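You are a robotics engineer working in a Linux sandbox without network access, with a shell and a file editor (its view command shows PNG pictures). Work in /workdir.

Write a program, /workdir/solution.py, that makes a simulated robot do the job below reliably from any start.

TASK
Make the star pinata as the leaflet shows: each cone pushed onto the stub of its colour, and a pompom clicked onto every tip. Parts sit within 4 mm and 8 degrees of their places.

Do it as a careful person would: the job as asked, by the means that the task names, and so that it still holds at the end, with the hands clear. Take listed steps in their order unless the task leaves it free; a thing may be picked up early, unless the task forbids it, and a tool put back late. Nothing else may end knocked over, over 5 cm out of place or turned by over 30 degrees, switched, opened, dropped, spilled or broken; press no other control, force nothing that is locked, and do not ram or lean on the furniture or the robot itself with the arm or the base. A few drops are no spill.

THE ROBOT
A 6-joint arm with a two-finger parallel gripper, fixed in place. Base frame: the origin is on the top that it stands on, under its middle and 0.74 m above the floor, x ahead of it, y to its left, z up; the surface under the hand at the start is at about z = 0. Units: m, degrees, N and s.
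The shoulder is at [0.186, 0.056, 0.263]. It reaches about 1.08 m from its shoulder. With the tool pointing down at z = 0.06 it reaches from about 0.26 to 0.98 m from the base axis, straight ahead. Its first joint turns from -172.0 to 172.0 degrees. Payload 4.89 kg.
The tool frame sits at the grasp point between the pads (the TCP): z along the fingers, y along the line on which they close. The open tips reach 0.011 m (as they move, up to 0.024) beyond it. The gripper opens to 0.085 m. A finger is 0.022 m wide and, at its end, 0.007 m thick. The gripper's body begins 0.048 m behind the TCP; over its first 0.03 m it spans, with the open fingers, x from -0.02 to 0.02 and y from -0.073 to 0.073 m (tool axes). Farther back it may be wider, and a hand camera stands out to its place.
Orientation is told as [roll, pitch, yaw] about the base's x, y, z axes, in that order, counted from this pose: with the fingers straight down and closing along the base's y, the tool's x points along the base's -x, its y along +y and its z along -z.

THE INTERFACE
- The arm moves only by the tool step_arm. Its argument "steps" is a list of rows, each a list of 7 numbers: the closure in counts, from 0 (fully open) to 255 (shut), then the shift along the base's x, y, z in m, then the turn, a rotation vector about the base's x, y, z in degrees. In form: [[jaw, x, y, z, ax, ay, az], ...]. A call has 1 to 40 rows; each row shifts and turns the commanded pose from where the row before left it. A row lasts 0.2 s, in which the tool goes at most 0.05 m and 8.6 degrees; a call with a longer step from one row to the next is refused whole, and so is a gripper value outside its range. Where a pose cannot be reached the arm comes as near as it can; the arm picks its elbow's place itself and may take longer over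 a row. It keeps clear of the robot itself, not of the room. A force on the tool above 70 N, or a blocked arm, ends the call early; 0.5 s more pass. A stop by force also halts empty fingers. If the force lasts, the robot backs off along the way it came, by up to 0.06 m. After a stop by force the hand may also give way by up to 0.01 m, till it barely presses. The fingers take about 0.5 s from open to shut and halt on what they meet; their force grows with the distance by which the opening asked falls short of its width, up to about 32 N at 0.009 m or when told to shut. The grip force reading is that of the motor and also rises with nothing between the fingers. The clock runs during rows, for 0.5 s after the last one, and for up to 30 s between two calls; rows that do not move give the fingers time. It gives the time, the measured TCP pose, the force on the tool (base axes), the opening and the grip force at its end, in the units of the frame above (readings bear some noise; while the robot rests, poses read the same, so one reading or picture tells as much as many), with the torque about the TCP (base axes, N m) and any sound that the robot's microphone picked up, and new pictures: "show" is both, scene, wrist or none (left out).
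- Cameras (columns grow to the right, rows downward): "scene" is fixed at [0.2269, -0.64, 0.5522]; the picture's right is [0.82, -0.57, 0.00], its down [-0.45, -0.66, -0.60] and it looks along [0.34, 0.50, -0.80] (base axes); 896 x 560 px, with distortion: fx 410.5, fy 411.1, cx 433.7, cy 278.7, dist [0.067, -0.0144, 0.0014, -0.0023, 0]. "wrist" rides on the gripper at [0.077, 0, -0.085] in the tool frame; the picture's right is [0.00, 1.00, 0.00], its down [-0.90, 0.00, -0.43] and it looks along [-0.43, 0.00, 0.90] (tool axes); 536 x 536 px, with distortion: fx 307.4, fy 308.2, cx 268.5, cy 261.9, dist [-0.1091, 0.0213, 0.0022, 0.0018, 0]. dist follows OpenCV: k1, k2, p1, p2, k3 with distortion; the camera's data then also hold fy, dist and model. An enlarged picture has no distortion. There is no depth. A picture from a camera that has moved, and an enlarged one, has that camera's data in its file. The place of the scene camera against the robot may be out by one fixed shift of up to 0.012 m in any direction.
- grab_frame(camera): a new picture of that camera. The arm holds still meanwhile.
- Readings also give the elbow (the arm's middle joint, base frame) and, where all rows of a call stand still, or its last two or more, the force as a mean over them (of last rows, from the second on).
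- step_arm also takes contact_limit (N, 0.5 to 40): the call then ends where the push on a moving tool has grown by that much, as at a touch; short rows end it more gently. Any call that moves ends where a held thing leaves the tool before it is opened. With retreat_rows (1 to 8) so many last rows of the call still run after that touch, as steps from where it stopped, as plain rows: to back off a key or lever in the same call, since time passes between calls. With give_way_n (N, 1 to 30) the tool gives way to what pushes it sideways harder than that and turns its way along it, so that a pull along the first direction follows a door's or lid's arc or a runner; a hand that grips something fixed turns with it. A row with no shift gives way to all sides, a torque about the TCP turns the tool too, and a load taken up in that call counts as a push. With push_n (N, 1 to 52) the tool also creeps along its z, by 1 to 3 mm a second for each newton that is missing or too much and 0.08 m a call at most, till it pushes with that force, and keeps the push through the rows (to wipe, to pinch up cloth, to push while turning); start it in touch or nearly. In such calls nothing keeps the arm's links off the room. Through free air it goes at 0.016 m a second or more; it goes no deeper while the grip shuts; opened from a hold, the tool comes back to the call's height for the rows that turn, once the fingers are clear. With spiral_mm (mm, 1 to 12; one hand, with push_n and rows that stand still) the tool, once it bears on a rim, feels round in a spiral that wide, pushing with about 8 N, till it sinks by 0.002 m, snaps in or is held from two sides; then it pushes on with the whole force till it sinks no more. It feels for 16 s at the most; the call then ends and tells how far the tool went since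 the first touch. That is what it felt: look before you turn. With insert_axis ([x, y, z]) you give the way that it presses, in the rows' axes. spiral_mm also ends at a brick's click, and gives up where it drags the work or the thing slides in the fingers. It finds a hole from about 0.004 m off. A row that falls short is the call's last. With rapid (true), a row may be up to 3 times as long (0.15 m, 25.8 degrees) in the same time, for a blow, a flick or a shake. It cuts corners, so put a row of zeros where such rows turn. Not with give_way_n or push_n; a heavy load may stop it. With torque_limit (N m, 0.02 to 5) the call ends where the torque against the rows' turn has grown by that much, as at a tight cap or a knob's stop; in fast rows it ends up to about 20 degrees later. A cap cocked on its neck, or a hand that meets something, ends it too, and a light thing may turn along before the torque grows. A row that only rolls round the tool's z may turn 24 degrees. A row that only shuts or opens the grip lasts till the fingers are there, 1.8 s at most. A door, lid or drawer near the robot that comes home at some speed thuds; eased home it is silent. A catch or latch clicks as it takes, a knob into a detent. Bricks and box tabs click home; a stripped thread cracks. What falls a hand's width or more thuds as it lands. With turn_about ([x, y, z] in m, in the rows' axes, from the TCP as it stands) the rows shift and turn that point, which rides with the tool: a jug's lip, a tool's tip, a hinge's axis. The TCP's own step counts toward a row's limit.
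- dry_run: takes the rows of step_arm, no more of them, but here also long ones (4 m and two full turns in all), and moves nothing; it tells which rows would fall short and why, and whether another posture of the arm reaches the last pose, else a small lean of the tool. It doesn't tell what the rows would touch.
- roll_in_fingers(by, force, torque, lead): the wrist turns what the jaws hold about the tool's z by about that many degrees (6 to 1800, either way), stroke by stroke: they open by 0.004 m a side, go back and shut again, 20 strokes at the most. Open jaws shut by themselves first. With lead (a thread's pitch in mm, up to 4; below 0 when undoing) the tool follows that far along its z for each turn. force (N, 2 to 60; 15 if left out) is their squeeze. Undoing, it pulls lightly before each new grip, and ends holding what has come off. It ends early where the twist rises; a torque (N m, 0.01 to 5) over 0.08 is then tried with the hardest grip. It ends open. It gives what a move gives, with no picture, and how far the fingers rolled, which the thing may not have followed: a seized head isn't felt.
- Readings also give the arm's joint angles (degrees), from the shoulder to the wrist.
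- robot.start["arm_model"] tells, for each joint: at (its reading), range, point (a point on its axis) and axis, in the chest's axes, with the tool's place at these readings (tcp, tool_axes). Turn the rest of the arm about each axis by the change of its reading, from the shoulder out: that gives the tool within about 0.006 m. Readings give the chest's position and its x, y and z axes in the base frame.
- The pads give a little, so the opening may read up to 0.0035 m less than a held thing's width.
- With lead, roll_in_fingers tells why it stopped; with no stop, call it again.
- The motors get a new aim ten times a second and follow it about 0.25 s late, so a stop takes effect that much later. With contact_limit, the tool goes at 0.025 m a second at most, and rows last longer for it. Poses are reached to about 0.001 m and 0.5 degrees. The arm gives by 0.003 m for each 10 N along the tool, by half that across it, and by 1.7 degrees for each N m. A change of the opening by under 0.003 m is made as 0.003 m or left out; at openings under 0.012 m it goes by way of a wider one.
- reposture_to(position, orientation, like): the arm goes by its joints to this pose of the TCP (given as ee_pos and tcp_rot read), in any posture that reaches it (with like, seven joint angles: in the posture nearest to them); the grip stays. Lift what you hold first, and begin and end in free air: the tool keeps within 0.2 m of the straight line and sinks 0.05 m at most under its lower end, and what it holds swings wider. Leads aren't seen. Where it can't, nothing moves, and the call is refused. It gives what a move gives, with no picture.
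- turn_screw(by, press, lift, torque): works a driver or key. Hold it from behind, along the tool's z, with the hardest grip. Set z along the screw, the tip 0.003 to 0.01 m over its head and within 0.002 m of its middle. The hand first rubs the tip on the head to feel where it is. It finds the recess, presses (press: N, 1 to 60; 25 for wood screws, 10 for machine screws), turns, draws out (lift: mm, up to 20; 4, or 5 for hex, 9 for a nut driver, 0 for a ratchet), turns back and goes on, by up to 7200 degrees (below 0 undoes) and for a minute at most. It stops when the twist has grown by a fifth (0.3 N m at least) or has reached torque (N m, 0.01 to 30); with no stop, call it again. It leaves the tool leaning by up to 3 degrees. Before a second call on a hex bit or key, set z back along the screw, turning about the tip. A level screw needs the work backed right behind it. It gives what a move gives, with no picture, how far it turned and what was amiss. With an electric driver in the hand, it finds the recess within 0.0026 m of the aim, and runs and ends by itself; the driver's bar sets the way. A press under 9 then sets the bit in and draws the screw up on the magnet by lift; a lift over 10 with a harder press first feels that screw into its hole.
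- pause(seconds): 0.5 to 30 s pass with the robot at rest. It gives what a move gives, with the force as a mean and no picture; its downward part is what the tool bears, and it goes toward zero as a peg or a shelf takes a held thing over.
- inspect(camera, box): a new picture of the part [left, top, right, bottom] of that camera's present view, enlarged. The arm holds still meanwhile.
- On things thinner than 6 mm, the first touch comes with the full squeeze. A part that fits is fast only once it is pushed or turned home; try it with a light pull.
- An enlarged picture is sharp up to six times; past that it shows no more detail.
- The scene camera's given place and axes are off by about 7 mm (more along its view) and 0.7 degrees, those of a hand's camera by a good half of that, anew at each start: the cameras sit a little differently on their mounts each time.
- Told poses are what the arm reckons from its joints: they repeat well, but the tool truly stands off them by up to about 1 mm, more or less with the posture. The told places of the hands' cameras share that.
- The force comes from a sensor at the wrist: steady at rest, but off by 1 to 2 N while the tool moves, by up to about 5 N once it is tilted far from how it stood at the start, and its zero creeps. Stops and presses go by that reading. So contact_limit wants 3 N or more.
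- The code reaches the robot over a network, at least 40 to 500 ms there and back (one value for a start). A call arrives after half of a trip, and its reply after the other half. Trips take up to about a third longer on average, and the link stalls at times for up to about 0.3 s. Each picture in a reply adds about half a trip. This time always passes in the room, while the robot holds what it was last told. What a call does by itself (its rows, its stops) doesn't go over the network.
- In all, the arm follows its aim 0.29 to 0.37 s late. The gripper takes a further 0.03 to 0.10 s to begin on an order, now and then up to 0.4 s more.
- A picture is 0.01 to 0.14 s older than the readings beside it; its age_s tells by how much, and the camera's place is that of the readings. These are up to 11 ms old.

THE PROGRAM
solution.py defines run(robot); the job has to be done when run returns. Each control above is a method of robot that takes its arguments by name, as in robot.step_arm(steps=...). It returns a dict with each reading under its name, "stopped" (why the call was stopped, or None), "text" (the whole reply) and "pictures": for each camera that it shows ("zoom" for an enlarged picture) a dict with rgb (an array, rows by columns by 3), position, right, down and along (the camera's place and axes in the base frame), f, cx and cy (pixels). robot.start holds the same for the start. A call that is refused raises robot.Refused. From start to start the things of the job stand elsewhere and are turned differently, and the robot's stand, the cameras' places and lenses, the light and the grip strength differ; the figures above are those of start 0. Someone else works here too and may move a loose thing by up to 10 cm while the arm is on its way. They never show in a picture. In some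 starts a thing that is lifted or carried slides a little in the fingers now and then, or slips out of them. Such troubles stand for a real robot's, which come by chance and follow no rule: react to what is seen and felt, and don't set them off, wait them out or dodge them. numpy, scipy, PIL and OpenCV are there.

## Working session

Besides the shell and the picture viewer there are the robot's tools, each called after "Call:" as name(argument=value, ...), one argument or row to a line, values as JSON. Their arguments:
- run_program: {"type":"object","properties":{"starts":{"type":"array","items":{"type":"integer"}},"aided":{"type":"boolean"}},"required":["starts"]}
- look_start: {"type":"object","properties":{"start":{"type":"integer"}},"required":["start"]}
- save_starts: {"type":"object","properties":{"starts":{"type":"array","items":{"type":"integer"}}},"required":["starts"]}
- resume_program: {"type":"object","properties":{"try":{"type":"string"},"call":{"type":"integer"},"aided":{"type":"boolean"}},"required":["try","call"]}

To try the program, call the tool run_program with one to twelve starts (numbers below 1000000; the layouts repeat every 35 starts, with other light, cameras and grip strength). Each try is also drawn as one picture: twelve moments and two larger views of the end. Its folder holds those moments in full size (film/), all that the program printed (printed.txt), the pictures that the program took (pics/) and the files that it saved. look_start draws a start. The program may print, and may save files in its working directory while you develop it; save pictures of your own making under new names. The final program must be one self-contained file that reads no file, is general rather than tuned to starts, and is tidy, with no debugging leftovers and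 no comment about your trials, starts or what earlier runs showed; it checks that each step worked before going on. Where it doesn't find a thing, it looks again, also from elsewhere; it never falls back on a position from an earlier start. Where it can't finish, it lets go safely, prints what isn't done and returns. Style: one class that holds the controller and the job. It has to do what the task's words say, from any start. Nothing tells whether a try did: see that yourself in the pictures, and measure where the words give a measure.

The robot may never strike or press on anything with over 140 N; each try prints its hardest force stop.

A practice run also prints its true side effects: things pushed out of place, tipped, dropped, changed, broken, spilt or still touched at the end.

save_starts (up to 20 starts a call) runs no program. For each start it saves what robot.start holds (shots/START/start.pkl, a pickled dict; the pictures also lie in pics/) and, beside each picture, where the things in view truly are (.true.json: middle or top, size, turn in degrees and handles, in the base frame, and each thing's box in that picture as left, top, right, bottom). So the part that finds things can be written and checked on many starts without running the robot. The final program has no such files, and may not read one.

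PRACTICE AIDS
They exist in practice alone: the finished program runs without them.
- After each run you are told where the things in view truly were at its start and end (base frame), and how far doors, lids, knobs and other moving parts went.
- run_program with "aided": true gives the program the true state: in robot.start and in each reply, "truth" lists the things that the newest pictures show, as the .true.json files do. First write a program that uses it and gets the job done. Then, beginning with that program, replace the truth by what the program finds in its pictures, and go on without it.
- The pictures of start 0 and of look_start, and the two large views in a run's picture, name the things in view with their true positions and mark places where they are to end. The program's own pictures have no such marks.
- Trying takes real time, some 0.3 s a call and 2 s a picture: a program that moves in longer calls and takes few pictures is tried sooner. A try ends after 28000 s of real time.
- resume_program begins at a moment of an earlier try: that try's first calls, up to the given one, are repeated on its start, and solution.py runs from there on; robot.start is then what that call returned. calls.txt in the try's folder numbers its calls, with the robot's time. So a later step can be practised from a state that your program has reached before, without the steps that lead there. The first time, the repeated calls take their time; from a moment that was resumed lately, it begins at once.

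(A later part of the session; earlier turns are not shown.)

View /workdir/tmp/a.png

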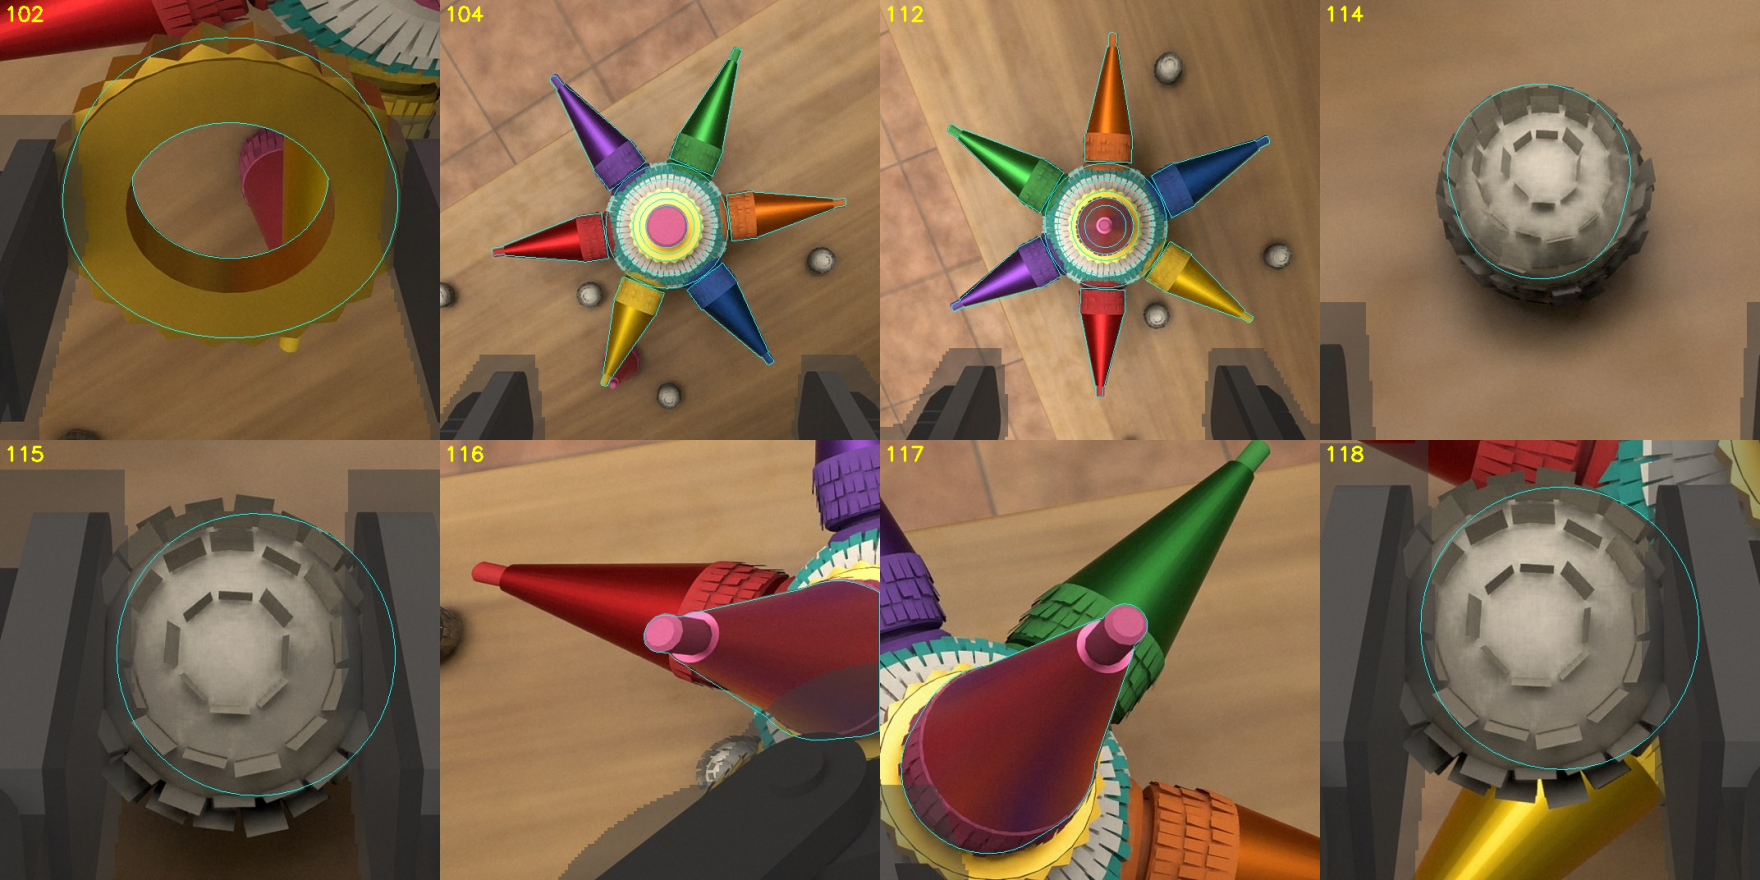

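```bash
cd /workdir && wc -l src/*.py && cat build.sh
```

```text
  228 src/a_head.py
  468 src/b_vision.py
  243 src/c_motion.py
   73 src/d_plan.py
  155 src/e_look.py
  336 src/f_job.py
   48 src/x_exp.py
    4 src/y_exp.py
   78 src/z_debug.py
 1633 total
#!/bin/bash
# ./build.sh [extra files...]
cd /workdir; cat src/a_head.py src/b_vision.py src/c_motion.py src/d_plan.py src/e_look.py src/f_job.py "$@" > solution.py; python -m py_compile solution.py && wc -l solution.py
```

```bash
cd /workdir && cat src/a_head.py
```

```text
"""Builds the star pinata in the order of its leaflet."""
from collections import Counter
from functools import partial
from types import SimpleNamespace as Record

import cv2
import numpy as np
from scipy.spatial import cKDTree
from scipy.spatial.transform import Rotation

UP = np.array([0.0, 0.0, 1.0])
SLANT = np.array([0.48, 0.6, 0.64])  # a direction along which no part ever points

# The robot (m, degrees).
TOOL_DOWN = np.diag([-1.0, 1.0, -1.0])
SHOULDER = np.array([0.06, 0.0, 0.263])
UPPER_ARM, FOREARM, WRIST_SIDE, WRIST_LINK, HAND_LENGTH = 0.425, 0.392, 0.134, 0.1, 0.242
JOINT_MIN = np.array([-166.0, -60.0, 12.0, -62.0, 22.0, -171.0])
JOINT_MAX = np.array([166.0, 108.0, 160.0, 269.0, 158.0, 171.0])
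FULL_OPENING = 0.0853
CAMERA_PLACE = np.array([0.077, 0.0, -0.085])
CAMERA_TILT = 25.5
PLATE_MIDDLE, PLATE_HALF = np.array([0.005, -0.045, 0.088]), np.array([0.155, 0.175, 0.013])
POLE = np.array([-0.09, -0.17])
CUT_SHORT = ("out of reach", "now the measured one")  # words of a reply whose rows did not all run

# The kit (m, degrees). Distances on the ball count from its centre.
BALL_HEIGHT, BALL_RADIUS, STUB_RISE = 0.098, 0.056, 12.0
STUB_RADIUS, STUB_CHAMFER, SIDE_STUB_END, TOP_STUB_END = 0.016, 0.0025, 0.076, 0.085
COLLAR_RADIUS, COLLAR_TOP = 0.022, 0.056
STUB_BEARING = {"red": 0, "yellow": 60, "blue": 120, "orange": 180, "green": 240, "purple": 300}
STUBS = (*STUB_BEARING, "pink")
PART_COLOUR = {"rosette": "yellow", "pompom": "white"}  # a cone has the colour of its stub
CONE_SAG = 4.3
CONE_LENGTH, PIN_FOOT, POMPOM_LENGTH, ROSETTE_HEIGHT = 0.099, 0.088, 0.026, 0.009
LEAFLET_WIDTH, LEAFLET_HEIGHT, LEAFLET_LEAN, LEAFLET_DEPTH = 0.42, 0.297, 60.0, 0.18
RESTING = {"cone": (CONE_LENGTH, 0.0205, 12.7), "pompom": (POMPOM_LENGTH, 0.012, 0.0),
           "rosette": (ROSETTE_HEIGHT, 0.027, 0.0)}  # length, radius, dip of the axis when lying
BLOB_AREA = {"cone": 0.0018, "pompom": 0.0005, "rosette": 0.0015}

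# The leaflet's steps. Within a step the order is free.
STEPS = [[("cone", "purple"), ("cone", "green"), ("cone", "red")],
         [("cone", "orange"), ("cone", "blue"), ("cone", "yellow")],
         [("rosette", "pink")], [("cone", "pink")], [("pompom", "pink")],
         [("pompom", "green"), ("pompom", "purple"), ("pompom", "red")],
         [("pompom", "yellow"), ("pompom", "blue"), ("pompom", "orange")]]

# For each kind: the opening on the way in, the opening asked (the cones crack in a hard grip), the part's width,
# how far the finger tips pass its axis, and the angles between fingers and axis, the best first.
GRIPS = {"cone": Record(open=0.058, shut=0.0365, width=0.041, bite=0.0105, leans=(52, 59, 43, 34, 72, 84)),
         "pompom": Record(open=0.04, shut=0.019, width=0.0235, bite=0.006, leans=(42, 52, 60, 31, 18, 75, 90)),
         "rosette": Record(open=0.072, shut=0.044, width=0.0536, bite=0.004, leans=(0, 12, 24)),
         "ball": Record(open=0.05, shut=0.0, width=0.032, bite=0.016, leans=(0, 15, 30))}

# The ball slides before a side pompom clicks, so these are tapped home against its inertia with the back of the
# shut fingers. The arm lags: told to go out by the stroke and straight back, it turns round after the swing.
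TAP_STROKE, TAP_SWING = 0.1, 0.072
FINGER_BACKS = [Record(base=np.array([0, -s * 0.007, 0.014]), axis=np.array([0.0, s, 0.0])) for s in (1, -1)]
FINGER_TIPS = Record(base=np.array([0, 0, 0.024]), axis=-UP)
HELD_TRIES = 3  # after so many tries with one grip, the part is set down and taken anew
GONE_BELOW = {"cone": 0.3, "rosette": 0.15, "pompom": 0.2}  # share of a fitted part's outline that has its colour

# Ranges of hue, saturation and brightness once a picture is divided by the table's colour. The foil cones
# mirror the table, which in these terms pales them but keeps their hue.
TABLE_TINT = np.array([1.22, 1.0, 0.72])
COLOURS = {
    "purple": [((-122, -68), (0.24, 1), (0.1, 9))],
    "pink": [((-90, -62), (0.26, 0.54), (0.4, 9)), ((-62, -10), (0.26, 0.8), (0.35, 9))],
    "red": [((-18, 12), (0.3, 1), (0.15, 9))],
    "orange": [((17, 35), (0.34, 1), (0.2, 9))],
    "yellow": [((37, 85), (0.32, 1), (0.2, 9)), ((42, 180), (0.12, 0.45), (1.15, 9))],
    "green": [((90, 163), (0.3, 1), (0.12, 1.3))],
    "blue": [((206, 234), (0.42, 1), (0.12, 9))],
    "white": [((192, 232), (0.14, 0.45), (0.45, 9))],
    "table": [((-125, 235), (0, 0.17), (0.35, 1.6))],
}
MIDDLE_HUE = {"purple": (-125, -74), "pink": (-70, -12), "red": (-8, 9)}


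def unit(v):
    v = np.asarray(v, float)
    return v / np.maximum(np.linalg.norm(v, axis=-1, keepdims=True), 1e-12)


def turn(axis, degrees):
    """Rotation matrices about the base axis 'x', 'y' or 'z'."""
    a = np.radians(np.asarray(degrees, float))
    i = "xyz".index(axis)
    j, k = (i + 1) % 3, (i + 2) % 3
    m = np.zeros(a.shape + (3, 3))
    m[..., i, i] = 1.0
    m[..., j, j] = m[..., k, k] = np.cos(a)
    m[..., k, j] = np.sin(a)
    m[..., j, k] = -np.sin(a)
    return m


def direction(bearing, rise=0.0):
    b, r = np.broadcast_arrays(np.radians(bearing), np.radians(rise))
    return np.stack([np.cos(b) * np.cos(r), np.sin(b) * np.cos(r), np.sin(r)], -1)


def bearing_of(v):
    return float(np.degrees(np.arctan2(v[1], v[0])))


def angle_between(a, b):
    return float(np.degrees(np.arccos(np.clip(unit(a) @ unit(b), -1.0, 1.0))))


def frame_along(z, x=None):
    """Axes (as columns) with the given z, and with x as near to the given one as can be."""
    z = unit(z)
    x = np.eye(3)[np.argmin(np.abs(z))] if x is None else np.asarray(x, float)
    x = unit(x - z * (x @ z))
    return np.column_stack([x, np.cross(z, x), z])


def level_frame(z):
    """Axes with the given z and a level x."""
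    x = np.cross(UP, z)
    return frame_along(z, x if np.linalg.norm(x) > 0.1 else (0, 1, 0))


def across(v, axis):
    """The part of a vector that is square to an axis."""
    return v - (v @ axis) * axis


def turn_between(start, end):
    """The rotation vector, in degrees, that takes one set of axes to another."""
    return Rotation.from_matrix(end @ start.T).as_rotvec(degrees=True)


def arm_frames(q):
    """Side axis, elbow, wrist, wrist link, TCP and tool axes for joint angles (..., 6)."""
    q = np.asarray(q, float)
    side = direction(q[..., 0] + 90)
    elbow = SHOULDER + UPPER_ARM * direction(q[..., 0], 90 - q[..., 1])
    wrist = elbow + FOREARM * direction(q[..., 0], 90 - q[..., 1] - q[..., 2])
    pitch = q[..., 1] + q[..., 2] - q[..., 3]
    link = direction(q[..., 0], -pitch)
    axes = (turn("z", q[..., 0]) @ turn("y", pitch) @ turn("x", 90 - q[..., 4])
            @ turn("z", -q[..., 5]) @ TOOL_DOWN)
    tcp = wrist + WRIST_SIDE * side + WRIST_LINK * link + HAND_LENGTH * axes[..., 2]
    return side, elbow, wrist, link, tcp, axes


def joint_angles(tcp, axes):
    """Elbow-up joint angles (..., 6) for tool poses; NaN where the arm cannot take them."""
    w = tcp - HAND_LENGTH * axes[..., 2] - SHOULDER
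    with np.errstate(invalid="ignore"):
        out = np.sqrt(w[..., 0] ** 2 + w[..., 1] ** 2 - WRIST_SIDE ** 2)
        q1 = np.degrees(np.arctan2(w[..., 1], w[..., 0]) - np.arctan2(WRIST_SIDE, out))
        m = turn("z", -q1) @ axes @ TOOL_DOWN
        pitch = np.arctan2(m[..., 0, 2], m[..., 2, 2])
        q5 = 90 + np.degrees(np.arcsin(np.clip(m[..., 1, 2], -1, 1)))
        q6 = -np.degrees(np.arctan2(m[..., 1, 0], m[..., 1, 1]))
        f, z = out - WRIST_LINK * np.cos(pitch), w[..., 2] + WRIST_LINK * np.sin(pitch)
        q3 = np.arccos((f * f + z * z - UPPER_ARM ** 2 - FOREARM ** 2) / (2 * UPPER_ARM * FOREARM))
        q2 = np.arctan2(f, z) - np.arctan2(FOREARM * np.sin(q3), UPPER_ARM + FOREARM * np.cos(q3))
        q = np.stack([q1, *np.degrees([q2, q3, q2 + q3 - pitch]), q5, q6], -1)
        fine = ((q >= JOINT_MIN) & (q <= JOINT_MAX)).all(-1)
    return np.where(fine[..., None], q, np.nan)


def finger_reach(opening):
    """How far the finger tips stand beyond the TCP."""
    return np.sqrt(0.057 ** 2 - (opening / 2 - 0.006) ** 2) - 0.033


def hand_spheres(opening):
    """Spheres (x, y, z, radius) in the tool frame that cover the hand."""
    half, tip, k = opening / 2, finger_reach(opening), opening / FULL_OPENING
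    spheres = [(0, 0, -0.14, 0.044), (0, 0, -0.115, 0.043), (0, 0, -0.067, 0.022),
               (-0.05, 0, -0.122, 0.019), (-0.05, 0, -0.099, 0.019),
               (0.088, 0, -0.097, 0.025), (0.058, 0, -0.118, 0.014)]
    for s in (-1, 1):
        knee = np.array([0, s * (0.055 + 0.012 * k), -0.064 - 0.019 * k, 0.014])
        heel = np.array([0, s * (half + 0.024), tip - 0.044, 0.014])
        spheres += [(0, s * 0.024, -0.086, 0.025), knee, (2 * knee + heel) / 3, (knee + 2 * heel) / 3, heel]
        for x in (-1, 1):
            spheres += [(x * 0.01, s * (half + 0.008), tip - 0.046, 0.0105),
                        (x * 0.01, s * (half / 2 + 0.011), tip / 2 - 0.06, 0.011)]
            spheres += [(x * 0.005, s * (half + 0.006), tip - back, 0.0072) for back in (0.006, 0.017, 0.029)]
    return np.array(spheres, float)


def part_spheres(kind, base, axis):
    """Spheres (x, y, z, radius) that cover a loose part."""
    if kind == "rosette":
        ring = base + ROSETTE_HEIGHT / 2 * axis + 0.022 * direction(np.arange(0, 360, 30)) @ frame_along(axis).T
        return np.column_stack([ring, np.full(len(ring), 0.007)])
    chain = {"cone": [(0.016, 0.0225), (0.034, 0.018), (0.05, 0.0145), (0.064, 0.0115), (0.076, 0.009),
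                      (0.086, 0.0065), (0.095, 0.005)],
             "pompom": [(0.013, 0.0145)]}[kind]
    return np.array([[*(base + h * axis), r] for h, r in chain])


def holding(kind, lean):
    """How a part lies in the tool frame when the fingers lean by so much from its axis and stop short of its base."""
    grip, axis = GRIPS[kind], direction(0, lean - 90)
    height = 0.002 - grip.bite * axis[2] + 0.011 * axis[0]
    return Record(kind=kind, lean=lean, axis=axis, base=(finger_reach(grip.width) - grip.bite) * UP - height * axis)


def poses_for(held, base, axis):
    """Tool poses all round an axis that bring something in the tool frame to a place."""
    axes = level_frame(axis) @ turn("z", np.arange(0, 360, 10)) @ level_frame(held.axis).T
    return base - axes @ held.base, axes


def in_sight(points, radius, spheres):
    """Which balls round points of the tool frame the wrist camera sees past the spheres."""
    lines, middles = points - CAMERA_PLACE, spheres[:, :3] - CAMERA_PLACE
    lengths = np.linalg.norm(lines, axis=1, keepdims=True)
    ahead = np.clip(unit(lines) @ middles.T, 0, lengths)
    gaps = np.linalg.norm(middles - ahead[..., None] * unit(lines)[:, None], axis=-1) - spheres[:, 3]
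    free = (gaps > radius * ahead / lengths) | (ahead < 0.015)
    local = lines @ turn("y", -CAMERA_TILT)
    return free.all(1) & (np.abs(local[:, :2]).max(1) + radius < 0.8 * local[:, 2])


def box_distance(points, half):
    d = np.abs(points) - half
    return np.linalg.norm(np.maximum(d, 0), axis=-1) + np.minimum(d.max(-1), 0)
```

```bash
cd /workdir && cat src/b_vision.py
```

```text
def lathe(profile):
    """A solid of revolution about z, as rings of points. The solid fills the room between successive rings."""
    heights, radii = np.array(profile, float).T
    along = np.concatenate([[0.0], np.cumsum(np.hypot(np.diff(heights), np.diff(radii)))])
    stations = np.union1d(along, np.arange(0, along[-1], 0.012))
    return np.array([np.interp(s, along, radii) * direction(np.arange(0, 360, 7.5)) + np.interp(s, along, heights) * UP
                     for s in stations])


def leaflet_shape():
    """The board and its stand, from the middle of the board's lower edge."""
    top = LEAFLET_HEIGHT * direction(90, LEAFLET_LEAN)
    board = [[(x, 0, 0) + t * top for t in np.linspace(0, 1, 12)] for x in np.linspace(-1, 1, 12) * LEAFLET_WIDTH / 2]
    stand = [[(x, 0.01, 0), (x, LEAFLET_DEPTH, 0), 0.85 * top + (x, 0, 0)] for x in (-0.17, 0.17)]
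    return np.array(board), np.array(stand)


CONE_PROFILE = [(0.0, 0.0203), (0.022, 0.0205), (0.0226, 0.0197), (0.089, 0.0045)]
SHAPES = {
    "cone": lathe(CONE_PROFILE + [(0.0891, 0.0033), (0.098, 0.0033), (CONE_LENGTH, 0.0025)]),
    "pompom": lathe([(0.0, 0.0115), (0.003, 0.0122), (0.016, 0.0125), (0.022, 0.0095), (0.027, 0.005)]),
    "rosette": np.array([[r * direction(b) + h * UP for r, h in ((0.0166, 0), (0.0265, 0), (0.0265, ROSETTE_HEIGHT),
                                                                 (0.0166, ROSETTE_HEIGHT))]
                         for b in np.linspace(0, 360, 49)]),
    "sphere": lathe([(-BALL_RADIUS * np.cos(a), BALL_RADIUS * np.sin(a)) for a in np.linspace(0.3, 2.8, 8)]),
    "foot": lathe([(-BALL_HEIGHT, 0.053), (0.006 - BALL_HEIGHT, 0.053), (-0.05, 0.028)]),
    **{name: lathe([(COLLAR_TOP - 0.0015, COLLAR_RADIUS), (COLLAR_TOP, COLLAR_RADIUS), (COLLAR_TOP + 1e-4, STUB_RADIUS),
                    (end - STUB_CHAMFER, STUB_RADIUS), (end, STUB_RADIUS - STUB_CHAMFER)])
       for name, end in (("side stub", SIDE_STUB_END), ("top stub", TOP_STUB_END))},
    **dict(zip(("board", "stand"), leaflet_shape())),
    "plate": PLATE_HALF * np.array([[(-1, -1, z), (1, -1, z), (1, 1, z), (-1, 1, z)] for z in (-1, 1)]),
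}


def piece(shape, colour, origin, axes):
    """A placed solid. Without a colour it only hides what lies behind it."""
    return Record(rings=SHAPES[shape], colour=colour, origin=np.asarray(origin, float), axes=axes)


def project(view, points):
    """Pixels of points; those behind the camera fall far outside the picture."""
    local = (points - view.eye) @ view.axes
    return view.centre + view.f * local[..., :2] / np.maximum(local[..., 2:], 1e-3)


def rays(view, pixels):
    flat = (np.asarray(pixels, float) - view.centre) / view.f
    return np.concatenate([flat, np.ones(flat.shape[:-1] + (1,))], -1) @ view.axes.T


def sample(image, pixels, outside=0):
    """The values of an image at pixels."""
    x, y = np.moveaxis(np.rint(np.clip(pixels, -1, 1e4)).astype(int), -1, 0)
    inside = (x >= 0) & (y >= 0) & (x < image.shape[1]) & (y < image.shape[0])
    return np.where(inside, image[y * inside, x * inside], outside)


def silhouette(view, solid):
    mask = np.zeros(view.rgb.shape[:2], np.uint8)
    points = solid.origin + solid.rings @ solid.axes.T
    ahead = (((points - view.eye) @ view.axes[:, 2]) > 0.005).all(1)
    rings = np.rint(16 * np.clip(project(view, points), -2e4, 2e4)).astype(np.int32)
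    for k in np.flatnonzero(ahead[1:] & ahead[:-1]):
        cv2.fillConvexPoly(mask, cv2.convexHull(np.vstack(rings[k:k + 2])), 1, shift=4)
    return mask


def table_colour(rgb, blind, former):
    """The colour of the table in a picture, or the former one if the picture shows little of it."""
    pixels = rgb[::4, ::4][~blind[::4, ::4]].astype(float)
    ratio = pixels / former
    alike = (ratio.min(1) > 0.82 * ratio.max(1)) & (pixels[:, 1] > 35)
    return np.median(pixels[alike], 0) if alike.mean() > 0.2 else former


def colour_masks(smooth, table):
    """Which pixels may show each colour, and their hues."""
    hue, saturation, value = cv2.split(cv2.cvtColor(smooth / table.astype(np.float32), cv2.COLOR_RGB2HSV))
    hue = (hue + 125) % 360 - 125
    masks = {colour: np.any([(hue >= h0) & (hue <= h1) & (saturation >= s0) & (saturation <= s1)
                             & (value >= v0) & (value <= v1) for (h0, h1), (s0, s1), (v0, v1) in ranges], 0)
             for colour, ranges in COLOURS.items()}
    return masks, hue


def hidden_by_hand(view, opening, margin):
    """Which pixels the fingers or the palm may cover."""
    size, tip = view.rgb.shape[0], finger_reach(opening)
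    grid = (np.mgrid[0:size:4, 0:size:4].T + 1.5).astype(float)
    eye, lines = view.tool[1].T @ (view.eye - view.tool[0]), unit(rays(view, grid)) @ view.tool[1]
    spheres = hand_spheres(opening)
    spheres = spheres[(spheres[:, 2] < tip - 0.04) & (spheres[:, 2] > -0.09)]
    middles = spheres[:, :3] - eye
    hidden = ((middles ** 2).sum(1) - np.maximum(lines @ middles.T, 0) ** 2 < (spheres[:, 3] + margin) ** 2).any(-1)
    half = np.array([0.011, 0.0055, 0.019]) + margin
    for side in (-1, 1):
        middle = np.array([0, side * (opening / 2 + 0.0055), tip - 0.019]) - eye
        walls = np.array([middle - half, middle + half])[:, None, None] / (lines + 1e-9)
        hidden |= walls.min(0).max(-1) < walls.max(0).min(-1)
    return cv2.resize(hidden.astype(np.uint8), (size, size), interpolation=cv2.INTER_NEAREST) > 0


def grow(mask, pixels):
    size = 2 * int(max(1, round(pixels))) + 1
    return cv2.dilate(mask.astype(np.uint8), np.ones((size, size), np.uint8)) > 0


def distance_to(view, solid):
    return np.linalg.norm(solid.origin + solid.axes @ solid.rings.mean((0, 1)) - view.eye)


def match_outlines(view, pieces, reach):
    """Seeks the outline of each coloured piece in the picture, at most reach (m) from where it should be.

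    Yields the piece's index, points on it, their outward normals in the picture, how many pixels farther out
    the picture shows them (NaN if it does not) and the size of a pixel."""
    masks = [silhouette(view, solid) for solid in pieces]
    covered = view.blind.copy()
    for index in np.argsort([distance_to(view, solid) for solid in pieces]):
        solid, mask = pieces[index], masks[index]
        if solid.colour and mask.any():
            pixel = distance_to(view, solid) / view.f
            border = np.vstack(cv2.findContours(mask, cv2.RETR_LIST, cv2.CHAIN_APPROX_NONE)[0])[:, 0]
            border = border[::max(1, len(border) // 200)]
            soft = cv2.GaussianBlur(mask.astype(np.float32), (0, 0), 2.0)
            normals = -unit(np.stack([sample(soft, border + step) - sample(soft, border - step)
                                      for step in np.eye(2)], -1))
            alike = sum((other for k, other in enumerate(masks) if k != index and pieces[k].colour == solid.colour),
                        covered.astype(np.uint8))
            depth = max(2.0, 0.0015 / pixel)
            seen = np.all([sample(alike, border + t * normals, 1) == 0 for t in (-depth, 0, depth)], 0)
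            border, normals = border[seen], normals[seen]
            if len(border) > 3:
                span = max(reach / pixel, 1.5)
                step = max(0.5, span / 24)
                window, edge = int(max(2.0, 0.003 / pixel, span / 2) / step), int(max(1.0, 1.25 / step))
                t = np.arange(-int(span / step) - window, int(span / step) + window + 1) * step
                line = (border[:, None] + t[:, None] * normals[:, None]).astype(np.float32)
                total = np.cumsum(sample(view.masks[solid.colour], line), 1)
                tone = cv2.remap(view.tone, line, None, cv2.INTER_LINEAR, borderMode=cv2.BORDER_REPLICATE)
                k = np.arange(window, len(t) - window)
                gate = (2 * total[:, k] - total[:, k - window] - total[:, k + window]) / window
                contrast = np.linalg.norm(tone[:, k + edge] - tone[:, k - edge], axis=-1)
                best = np.argmax(gate * contrast * (1 - 0.3 * np.abs(t[k]) / span), 1)
                found = (gate[np.arange(len(best)), best] > 0.3) & (best > 0) & (best < len(k) - 1)
                local = solid.rings.reshape(-1, 3)
                nearest = cKDTree(project(view, solid.origin + local @ solid.axes.T)).query(border)[1]
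                yield index, local[nearest], normals, np.where(found, t[k][best], np.nan), pixel
        covered |= mask > 0


def fit_outlines(scenes, start, spread, reaches):
    """Moves a model until its outlines lie on those in the pictures.

    scenes(x) lists (view, pieces) for the parameters x, which may stray from start by about spread.
    Returns the parameters and the share of the outlines that agree with the pictures."""
    start, spread = np.array(start, float), np.array(spread, float)
    x, share = start.copy(), 0.0
    for reach in reaches:
        matches = [(k, *match) for k, (view, pieces) in enumerate(scenes(x))
                   for match in match_outlines(view, pieces, reach)]
        if sum(len(match[2]) for match in matches) < 12:
            return x, 0.0

        def outward(state):
            placed, parts = scenes(state), []
            for k, index, local, normals, _, pixel in matches:
                view, solid = placed[k][0], placed[k][1][index]
                parts.append((project(view, solid.origin + local @ solid.axes.T) * normals).sum(1) * pixel)
            return np.concatenate(parts)

        gaps = np.concatenate([match[4] * match[5] for match in matches])
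        pixels = np.concatenate([np.full(len(match[4]), match[5]) for match in matches])
        found, gaps = ~np.isnan(gaps), np.nan_to_num(gaps)
        now = outward(x)
        slope = np.column_stack([(outward(x + 0.01 * s) - now) / 0.01 for s in np.diag(spread)])
        noise, step = np.maximum(np.maximum(pixels, 0.0003), reach / 4), np.zeros(len(x))
        for _ in range(8):
            weight = found / (noise ** 2 + (gaps - slope @ step) ** 2) / 8
            step = np.linalg.solve((slope.T * weight) @ slope + np.eye(len(x)),
                                   (slope.T * weight) @ gaps - (x - start) / spread)
        x = x + step * spread
        share = np.mean(found & (np.abs(gaps - slope @ step) < np.maximum(0.0009, 1.3 * pixels)))
    return x, float(share)


def likeness(view, solid, hidden):
    """How well a piece explains the picture: its colour within the outline less that just outside it,
    the share of the table just outside it, and the share of the piece that is in sight."""
    mask = silhouette(view, solid)
    band = int(max(3, 0.005 * view.f / distance_to(view, solid)))
    x, y, w, h = cv2.boundingRect(mask)
    if min(x, y) < 1 or x + w >= mask.shape[1] or y + h >= mask.shape[0] or not w:
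        return 0.0, 0.0, 0.0
    window = np.s_[max(0, y - band):y + h + band, max(0, x - band):x + w + band]
    body, shown = mask[window] > 0, ~hidden[window]
    inside, around = body & shown, grow(body, band) & ~body & shown
    if not inside.any() or not around.any():
        return 0.0, 0.0, 0.0
    colour = view.masks[solid.colour][window]
    return (colour[inside].sum() / (inside.sum() + colour[around].sum()), view.masks["table"][window][around].mean(),
            inside.sum() / body.sum())


def part_piece(part, colour=True):
    return piece(part.kind, colour and part.colour, part.base, frame_along(part.axis, SLANT))


def resting(kind, colour, spot, posture, bearing=0.0):
    """A part on the table with its middle above a spot. posture is 'upright', 'lying' or 'upturned'."""
    length, radius, dip = RESTING[kind]
    axis = {"upright": UP, "upturned": -UP, "lying": direction(bearing, -dip)}[posture]
    height = {"upright": 0.0, "upturned": length, "lying": radius * np.cos(np.radians(dip))}[posture]
    base = np.array([spot[0], spot[1], height]) - 0.35 * length * axis * (1, 1, 0)
    return Record(kind=kind, colour=colour, base=base, axis=axis, spot=np.array(spot[:2]), posture=posture,
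                  bearing=bearing)


def refit(views, part, others, reaches):
    """A part on the table, moved to where the pictures show it, and how well it agrees with them."""
    def moved(x):
        return resting(part.kind, part.colour, x[:2], part.posture, x[2])

    x, share = fit_outlines(lambda x: [(view, [part_piece(moved(x))] + others) for view in views],
                            [*part.spot, part.bearing], [0.02, 0.02, 30.0], reaches)
    return moved(x), share


def explain_blob(view, kind, colour, middle, hidden, postures):
    """The pose on the table in which a part best explains a blob round a pixel, and its likeness."""
    tried = []
    for posture in postures:
        for bearing in np.arange(0, 360, 20) if posture == "lying" else [0.0]:
            aim, part = middle, None
            for _ in range(2):
                ray = rays(view, aim)
                part = resting(kind, colour, view.eye - ray * (view.eye[2] - 0.015) / min(ray[2], -0.1), posture, bearing)
                moments = cv2.moments(silhouette(view, part_piece(part)), True)
                if moments["m00"]:
                    aim = aim + middle - np.array([moments["m10"], moments["m01"]]) / moments["m00"]
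            tried.append((likeness(view, part_piece(part), hidden)[0], part))
    return max(tried, key=lambda entry: entry[0])


def find_parts(view, kinds, others):
    """The parts of the given (kind, colour) that stand or lie on the table in a picture."""
    hidden = view.blind.copy()
    for solid in others:
        hidden |= grow(silhouette(view, solid), 2)
    found = []
    for kind, colour in kinds:
        mask = (view.masks[colour] & ~hidden).astype(np.uint8)
        mask = cv2.morphologyEx(mask, cv2.MORPH_CLOSE, np.ones((3, 3), np.uint8))
        count, labels, stats, middles = cv2.connectedComponentsWithStats(mask)
        for label in range(1, count):
            ray = rays(view, middles[label])
            depth = view.eye[2] / max(-ray[2], 1e-3)
            area = stats[label, cv2.CC_STAT_AREA] * (depth / view.f) ** 2 / np.linalg.norm(ray)
            spot = view.eye + depth * ray
            if not 0.3 < area / BLOB_AREA[kind] < 2.6 or depth > 1.0 or np.linalg.norm(spot - SHOULDER) > 1.25:
                continue
            x, y, w, h = stats[label, :4]
            if min(x, y) < 2 or max(x + w, y + h) > len(mask) - 2:
                continue
            low, high = MIDDLE_HUE.get(colour, (-125, 235))
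            if not low < np.median(view.hue[labels == label]) < high:
                continue
            best = None
            for posture in ("upright", "lying") if kind == "cone" else ("upright",):
                score, part = explain_blob(view, kind, colour, middles[label], hidden, [posture])
                if score > 0.3 and (best is None or best.score < 0.75):
                    part, share = refit([view], part, others, (0.01, 0.005, 0.003))
                    score, table, shown = likeness(view, part_piece(part), hidden)
                    part.score = (score + share) / 2 - 0.05 * (posture != "upright")
                    if table > 0.3 and shown > 0.55 and part.score > (best.score if best else 0.6):
                        best = part
                if best and best.score >= 0.75:
                    break
            found += [best] if best else []
    return found


def gone(view, part, hidden):
    """Whether a picture shows the place of a part without the part."""
    score, _, shown = likeness(view, part_piece(part), hidden)
    return shown > 0.7 and score < 0.15 and np.linalg.norm(part.base - view.eye) < 0.8


def star_part(ball, kind, colour, sagging=True):
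    """Where a part sits on the ball. The side cones sag a little on their stubs."""
    if colour == "pink":
        axis = UP
        base = (COLLAR_TOP + (kind != "rosette") * ROSETTE_HEIGHT) * UP
    else:
        axis = direction(ball.bearing + STUB_BEARING[colour], STUB_RISE - sagging * CONE_SAG)
        base = (COLLAR_TOP + sagging * 0.0015) * direction(ball.bearing + STUB_BEARING[colour], STUB_RISE)
    return Record(kind=kind, colour=PART_COLOUR.get(kind, colour), stub=colour,
                  base=ball.centre + base + (kind == "pompom") * PIN_FOOT * axis, axis=axis)


def stub_piece(ball, colour):
    axis = star_part(ball, "cone", colour, sagging=False).axis
    return piece("top stub" if colour == "pink" else "side stub", colour, ball.centre, frame_along(axis, SLANT))


def ball_pieces(ball, fitted):
    """The ball with the parts that are on it."""
    return ([piece(shape, None, ball.centre, np.eye(3)) for shape in ("sphere", "foot")]
            + [stub_piece(ball, colour) for colour in STUBS if ("cone", colour) not in fitted]
            + [part_piece(star_part(ball, *entry)) for entry in sorted(fitted)])


def plain(pieces):
    """The same pieces as things that only hide others."""
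    return [Record(rings=solid.rings, colour=None, origin=solid.origin, axes=solid.axes) for solid in pieces]


def ball_at(x):
    return Record(centre=np.array([x[0], x[1], BALL_HEIGHT]), bearing=x[2])


def refit_ball(views, ball, fitted, others, reaches):
    x, share = fit_outlines(lambda x: [(view, ball_pieces(ball_at(x), fitted) + others) for view in views],
                            [*ball.centre[:2], ball.bearing], [0.02, 0.02, 15.0], reaches)
    return ball_at(x), share


def find_ball(view, fitted, others):
    """The ball, if a picture shows at least four of its stubs or of the cones on them."""
    spots = np.mgrid[-0.5:0.5:0.01, -0.5:0.5:0.01].reshape(2, -1).T
    sight = view.axes[:, 2] / max(-view.axes[2, 2], 0.5)
    spots += (view.eye + (view.eye[2] - BALL_HEIGHT) * sight)[:2]
    centres = np.column_stack([spots, np.full(len(spots), BALL_HEIGHT)])
    blur = 0.006 * view.f / max(view.eye[2] - BALL_HEIGHT, 0.15)
    soft = {colour: cv2.GaussianBlur((view.masks[colour] & ~view.blind).astype(np.float32), (0, 0), blur)
            for colour in STUBS}
    bearings = np.arange(0, 360, 10)
    around = project(view, centres + 0.069 * direction(bearings, STUB_RISE)[:, None])
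    score = sample(soft["pink"], project(view, centres + 0.077 * UP)) + sum(
        np.roll(sample(soft[colour], around), -offset // 10, 0) for colour, offset in STUB_BEARING.items())
    k, spot = np.unravel_index(np.argmax(score), score.shape)
    if score[k, spot] < 2.8:
        return None
    ball, share = refit_ball([view], ball_at([*spots[spot], bearings[k]]), fitted, others, (0.012, 0.006, 0.003, 0.003))
    ball.share, ball.score = share, score[k, spot]
    return ball if share > 0.4 else None


def leaflet_pieces(leaflet):
    axes = turn("z", leaflet.bearing)
    return [piece("board", "paper", leaflet.foot, axes), piece("stand", None, leaflet.foot, axes)]


def find_leaflet(views, ball, others):
    """The leaflet: the place, facing the ball, where most pictures show paper on its board and none beside it."""
    cell, shares = 0.02, (0.1, 0.35, 0.6, 0.85, 1.15)
    grid = np.stack(np.meshgrid(*[np.arange(-1.3, 1.3, cell)] * 2, [0.0]), -1)[:, :, 0]
    slope = LEAFLET_HEIGHT * direction(90, LEAFLET_LEAN)
    votes = np.zeros((len(shares), len(views), *grid.shape[:2]), np.float32)
    for k, view in enumerate(views):
        hidden = view.blind | np.any([silhouette(view, solid) for solid in others], 0)
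        paper = cv2.morphologyEx((view.masks["white"] & ~hidden).astype(np.uint8), cv2.MORPH_CLOSE, np.ones((13, 13)))
        view.masks["paper"] = cv2.morphologyEx(paper, cv2.MORPH_OPEN, np.ones((5, 5))) > 0
        vote = np.where(hidden, 0, 2.0 * view.masks["paper"] - 1)
        votes[:, k] = [sample(vote, project(view, grid + share * slope[2] * UP)) for share in shares]
    evidence = votes.sum(1) / np.sqrt(np.maximum(np.abs(votes).sum(1), 1))
    best = (0.0, None)
    for bearing in np.arange(0, 360, 6):
        total = 0
        for level, share in zip(evidence, shares):
            kernel = np.zeros((41, 41), np.float32)
            for across in np.linspace(-0.26, 0.26, 14):
                x, y, _ = np.rint(turn("z", bearing) @ (share * slope + (across, 0, 0)) / cell).astype(int)
                kernel[20 + y, 20 + x] += 1.0 if share < 1 and abs(across) < LEAFLET_WIDTH / 2 else -0.5
            total = total + cv2.filter2D(level, -1, kernel, borderType=cv2.BORDER_CONSTANT)
        total *= (grid - ball.centre) @ direction(bearing + 90) > 0.04
        if total.max() > best[0]:
            best = (total.max(), [*grid.reshape(-1, 3)[total.argmax(), :2], bearing])
    if best[0] < 30:
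        return None

    def placed(x):
        return Record(foot=np.array([x[0], x[1], 0.0]), bearing=x[2])

    x, share = fit_outlines(lambda x: [(view, leaflet_pieces(placed(x))[:1] + others) for view in views],
                            best[1], [0.05, 0.05, 15.0], (0.04, 0.02, 0.012, 0.012))
    found = placed(x)
    found.share, found.score = share, best[0]
    return found


def remounted(view, mount):
    """A view from a camera that sits off its told place by mount: a shift and a turn in the tool frame."""
    tool = view.tool[1]
    twist = Rotation.from_rotvec(tool @ mount[3:], degrees=True).as_matrix()
    return Record(**{**vars(view), "eye": view.told[0] + tool @ mount[:3], "axes": twist @ view.told[1]})


def fit_mount(views, ball, others):
    """The camera's mount and the ball's place that make pictures of the ball from several sides agree."""
    def scenes(x):
        pieces = ball_pieces(ball_at(x), set()) + others
        return [(remounted(view, x[3:]), pieces) for view in views]

    x, share = fit_outlines(scenes, [*ball.centre[:2], ball.bearing] + 6 * [0.0],
                            [0.02, 0.02, 10.0] + 3 * [0.004] + 3 * [0.5], (0.012, 0.006, 0.003, 0.002, 0.0015))
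    return x[3:], ball_at(x), share


def displaced(solid, pivot, x):
    """A piece shifted by x[:3] and turned about a pivot by x[3:]."""
    twist = Rotation.from_rotvec(x[3:], degrees=True).as_matrix()
    return Record(rings=solid.rings, colour=solid.colour, origin=pivot + x[:3] + twist @ (solid.origin - pivot),
                  axes=twist @ solid.axes)


def fit_piece(views, solid, pivot, others, spread, reaches):
    """A piece moved to where the pictures show it, and how well it agrees with them.

    spread tells how far it may be off: across its axis, along it (m) and in tilt (degrees)."""
    def placed(x):
        return displaced(solid, pivot, np.concatenate([solid.axes @ x[:3], solid.axes[:, :2] @ x[3:]]))

    x, share = fit_outlines(lambda x: [(view, [placed(x)] + others) for view in views], np.zeros(5),
                            np.repeat(spread, (2, 1, 2)), reaches)
    return placed(x), share


def kit_spheres(ball, fitted, loose, skip=None):
    """Spheres (x, y, z, radius) that cover the kit, but for what stands on the stub to skip."""
    found = [[(0.0, 0.0, -1.0, 0.0)]] + [part_spheres(part.kind, part.base, part.axis) for part in loose]
    if ball is not None:
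        foot = ball.centre + 0.04 * direction(np.arange(0, 360, 30)) - (BALL_HEIGHT - 0.006) * UP
        found += [[(*ball.centre, 0.058), (*(ball.centre - 0.07 * UP), 0.036)], np.column_stack([foot, [0.016] * 12])]
        for stub in STUBS:
            if stub != skip and ("cone", stub) not in fitted:
                end, axis = stub_end(ball, stub)
                found.append([(*(end - 0.011 * axis), 0.019)])
        for part in (star_part(ball, kind, stub) for kind, stub in fitted if stub != skip):
            found.append(part_spheres(part.kind, part.base, part.axis))
    return np.vstack(found)


def stub_end(ball, stub):
    axis = star_part(ball, "cone", stub, sagging=False).axis
    return ball.centre + (TOP_STUB_END if stub == "pink" else SIDE_STUB_END) * axis, axis


def seat_of(ball, kind, stub):
    """What a part goes onto: its piece, its end and axis, how deep the part slides on and how wide it is."""
    if kind == "pompom":
        cone = star_part(ball, "cone", stub)
        return Record(piece=part_piece(cone), length=CONE_LENGTH, end=cone.base + CONE_LENGTH * cone.axis,
                      axis=cone.axis, depth=CONE_LENGTH - PIN_FOOT, radius=0.007)
    end, axis = stub_end(ball, stub)
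    return Record(piece=stub_piece(ball, stub), length=(end - ball.centre) @ axis, end=end, axis=axis,
                  depth=(end - star_part(ball, kind, stub, sagging=False).base) @ axis, radius=STUB_RADIUS)


def leaflet_distance(leaflet, points):
    """Distance to the wedge that holds the leaflet and its stand. Until it is found it may stand anywhere."""
    if leaflet is None:
        return np.maximum(points[..., 2] - 0.26, 0.36 - np.linalg.norm(points[..., :2] - SHOULDER[:2], axis=-1))
    x, y, z = np.moveaxis((points - leaflet.foot) @ turn("z", leaflet.bearing), -1, 0)
    _, c, s = direction(90, LEAFLET_LEAN)
    faces = np.array([np.abs(x) - LEAFLET_WIDTH / 2, z * c - y * s,
                      np.maximum(y * c + z * s - LEAFLET_HEIGHT, y - LEAFLET_DEPTH)])
    return np.linalg.norm(np.maximum(faces, 0), axis=0) + np.minimum(faces.max(0), 0) - 0.008
```

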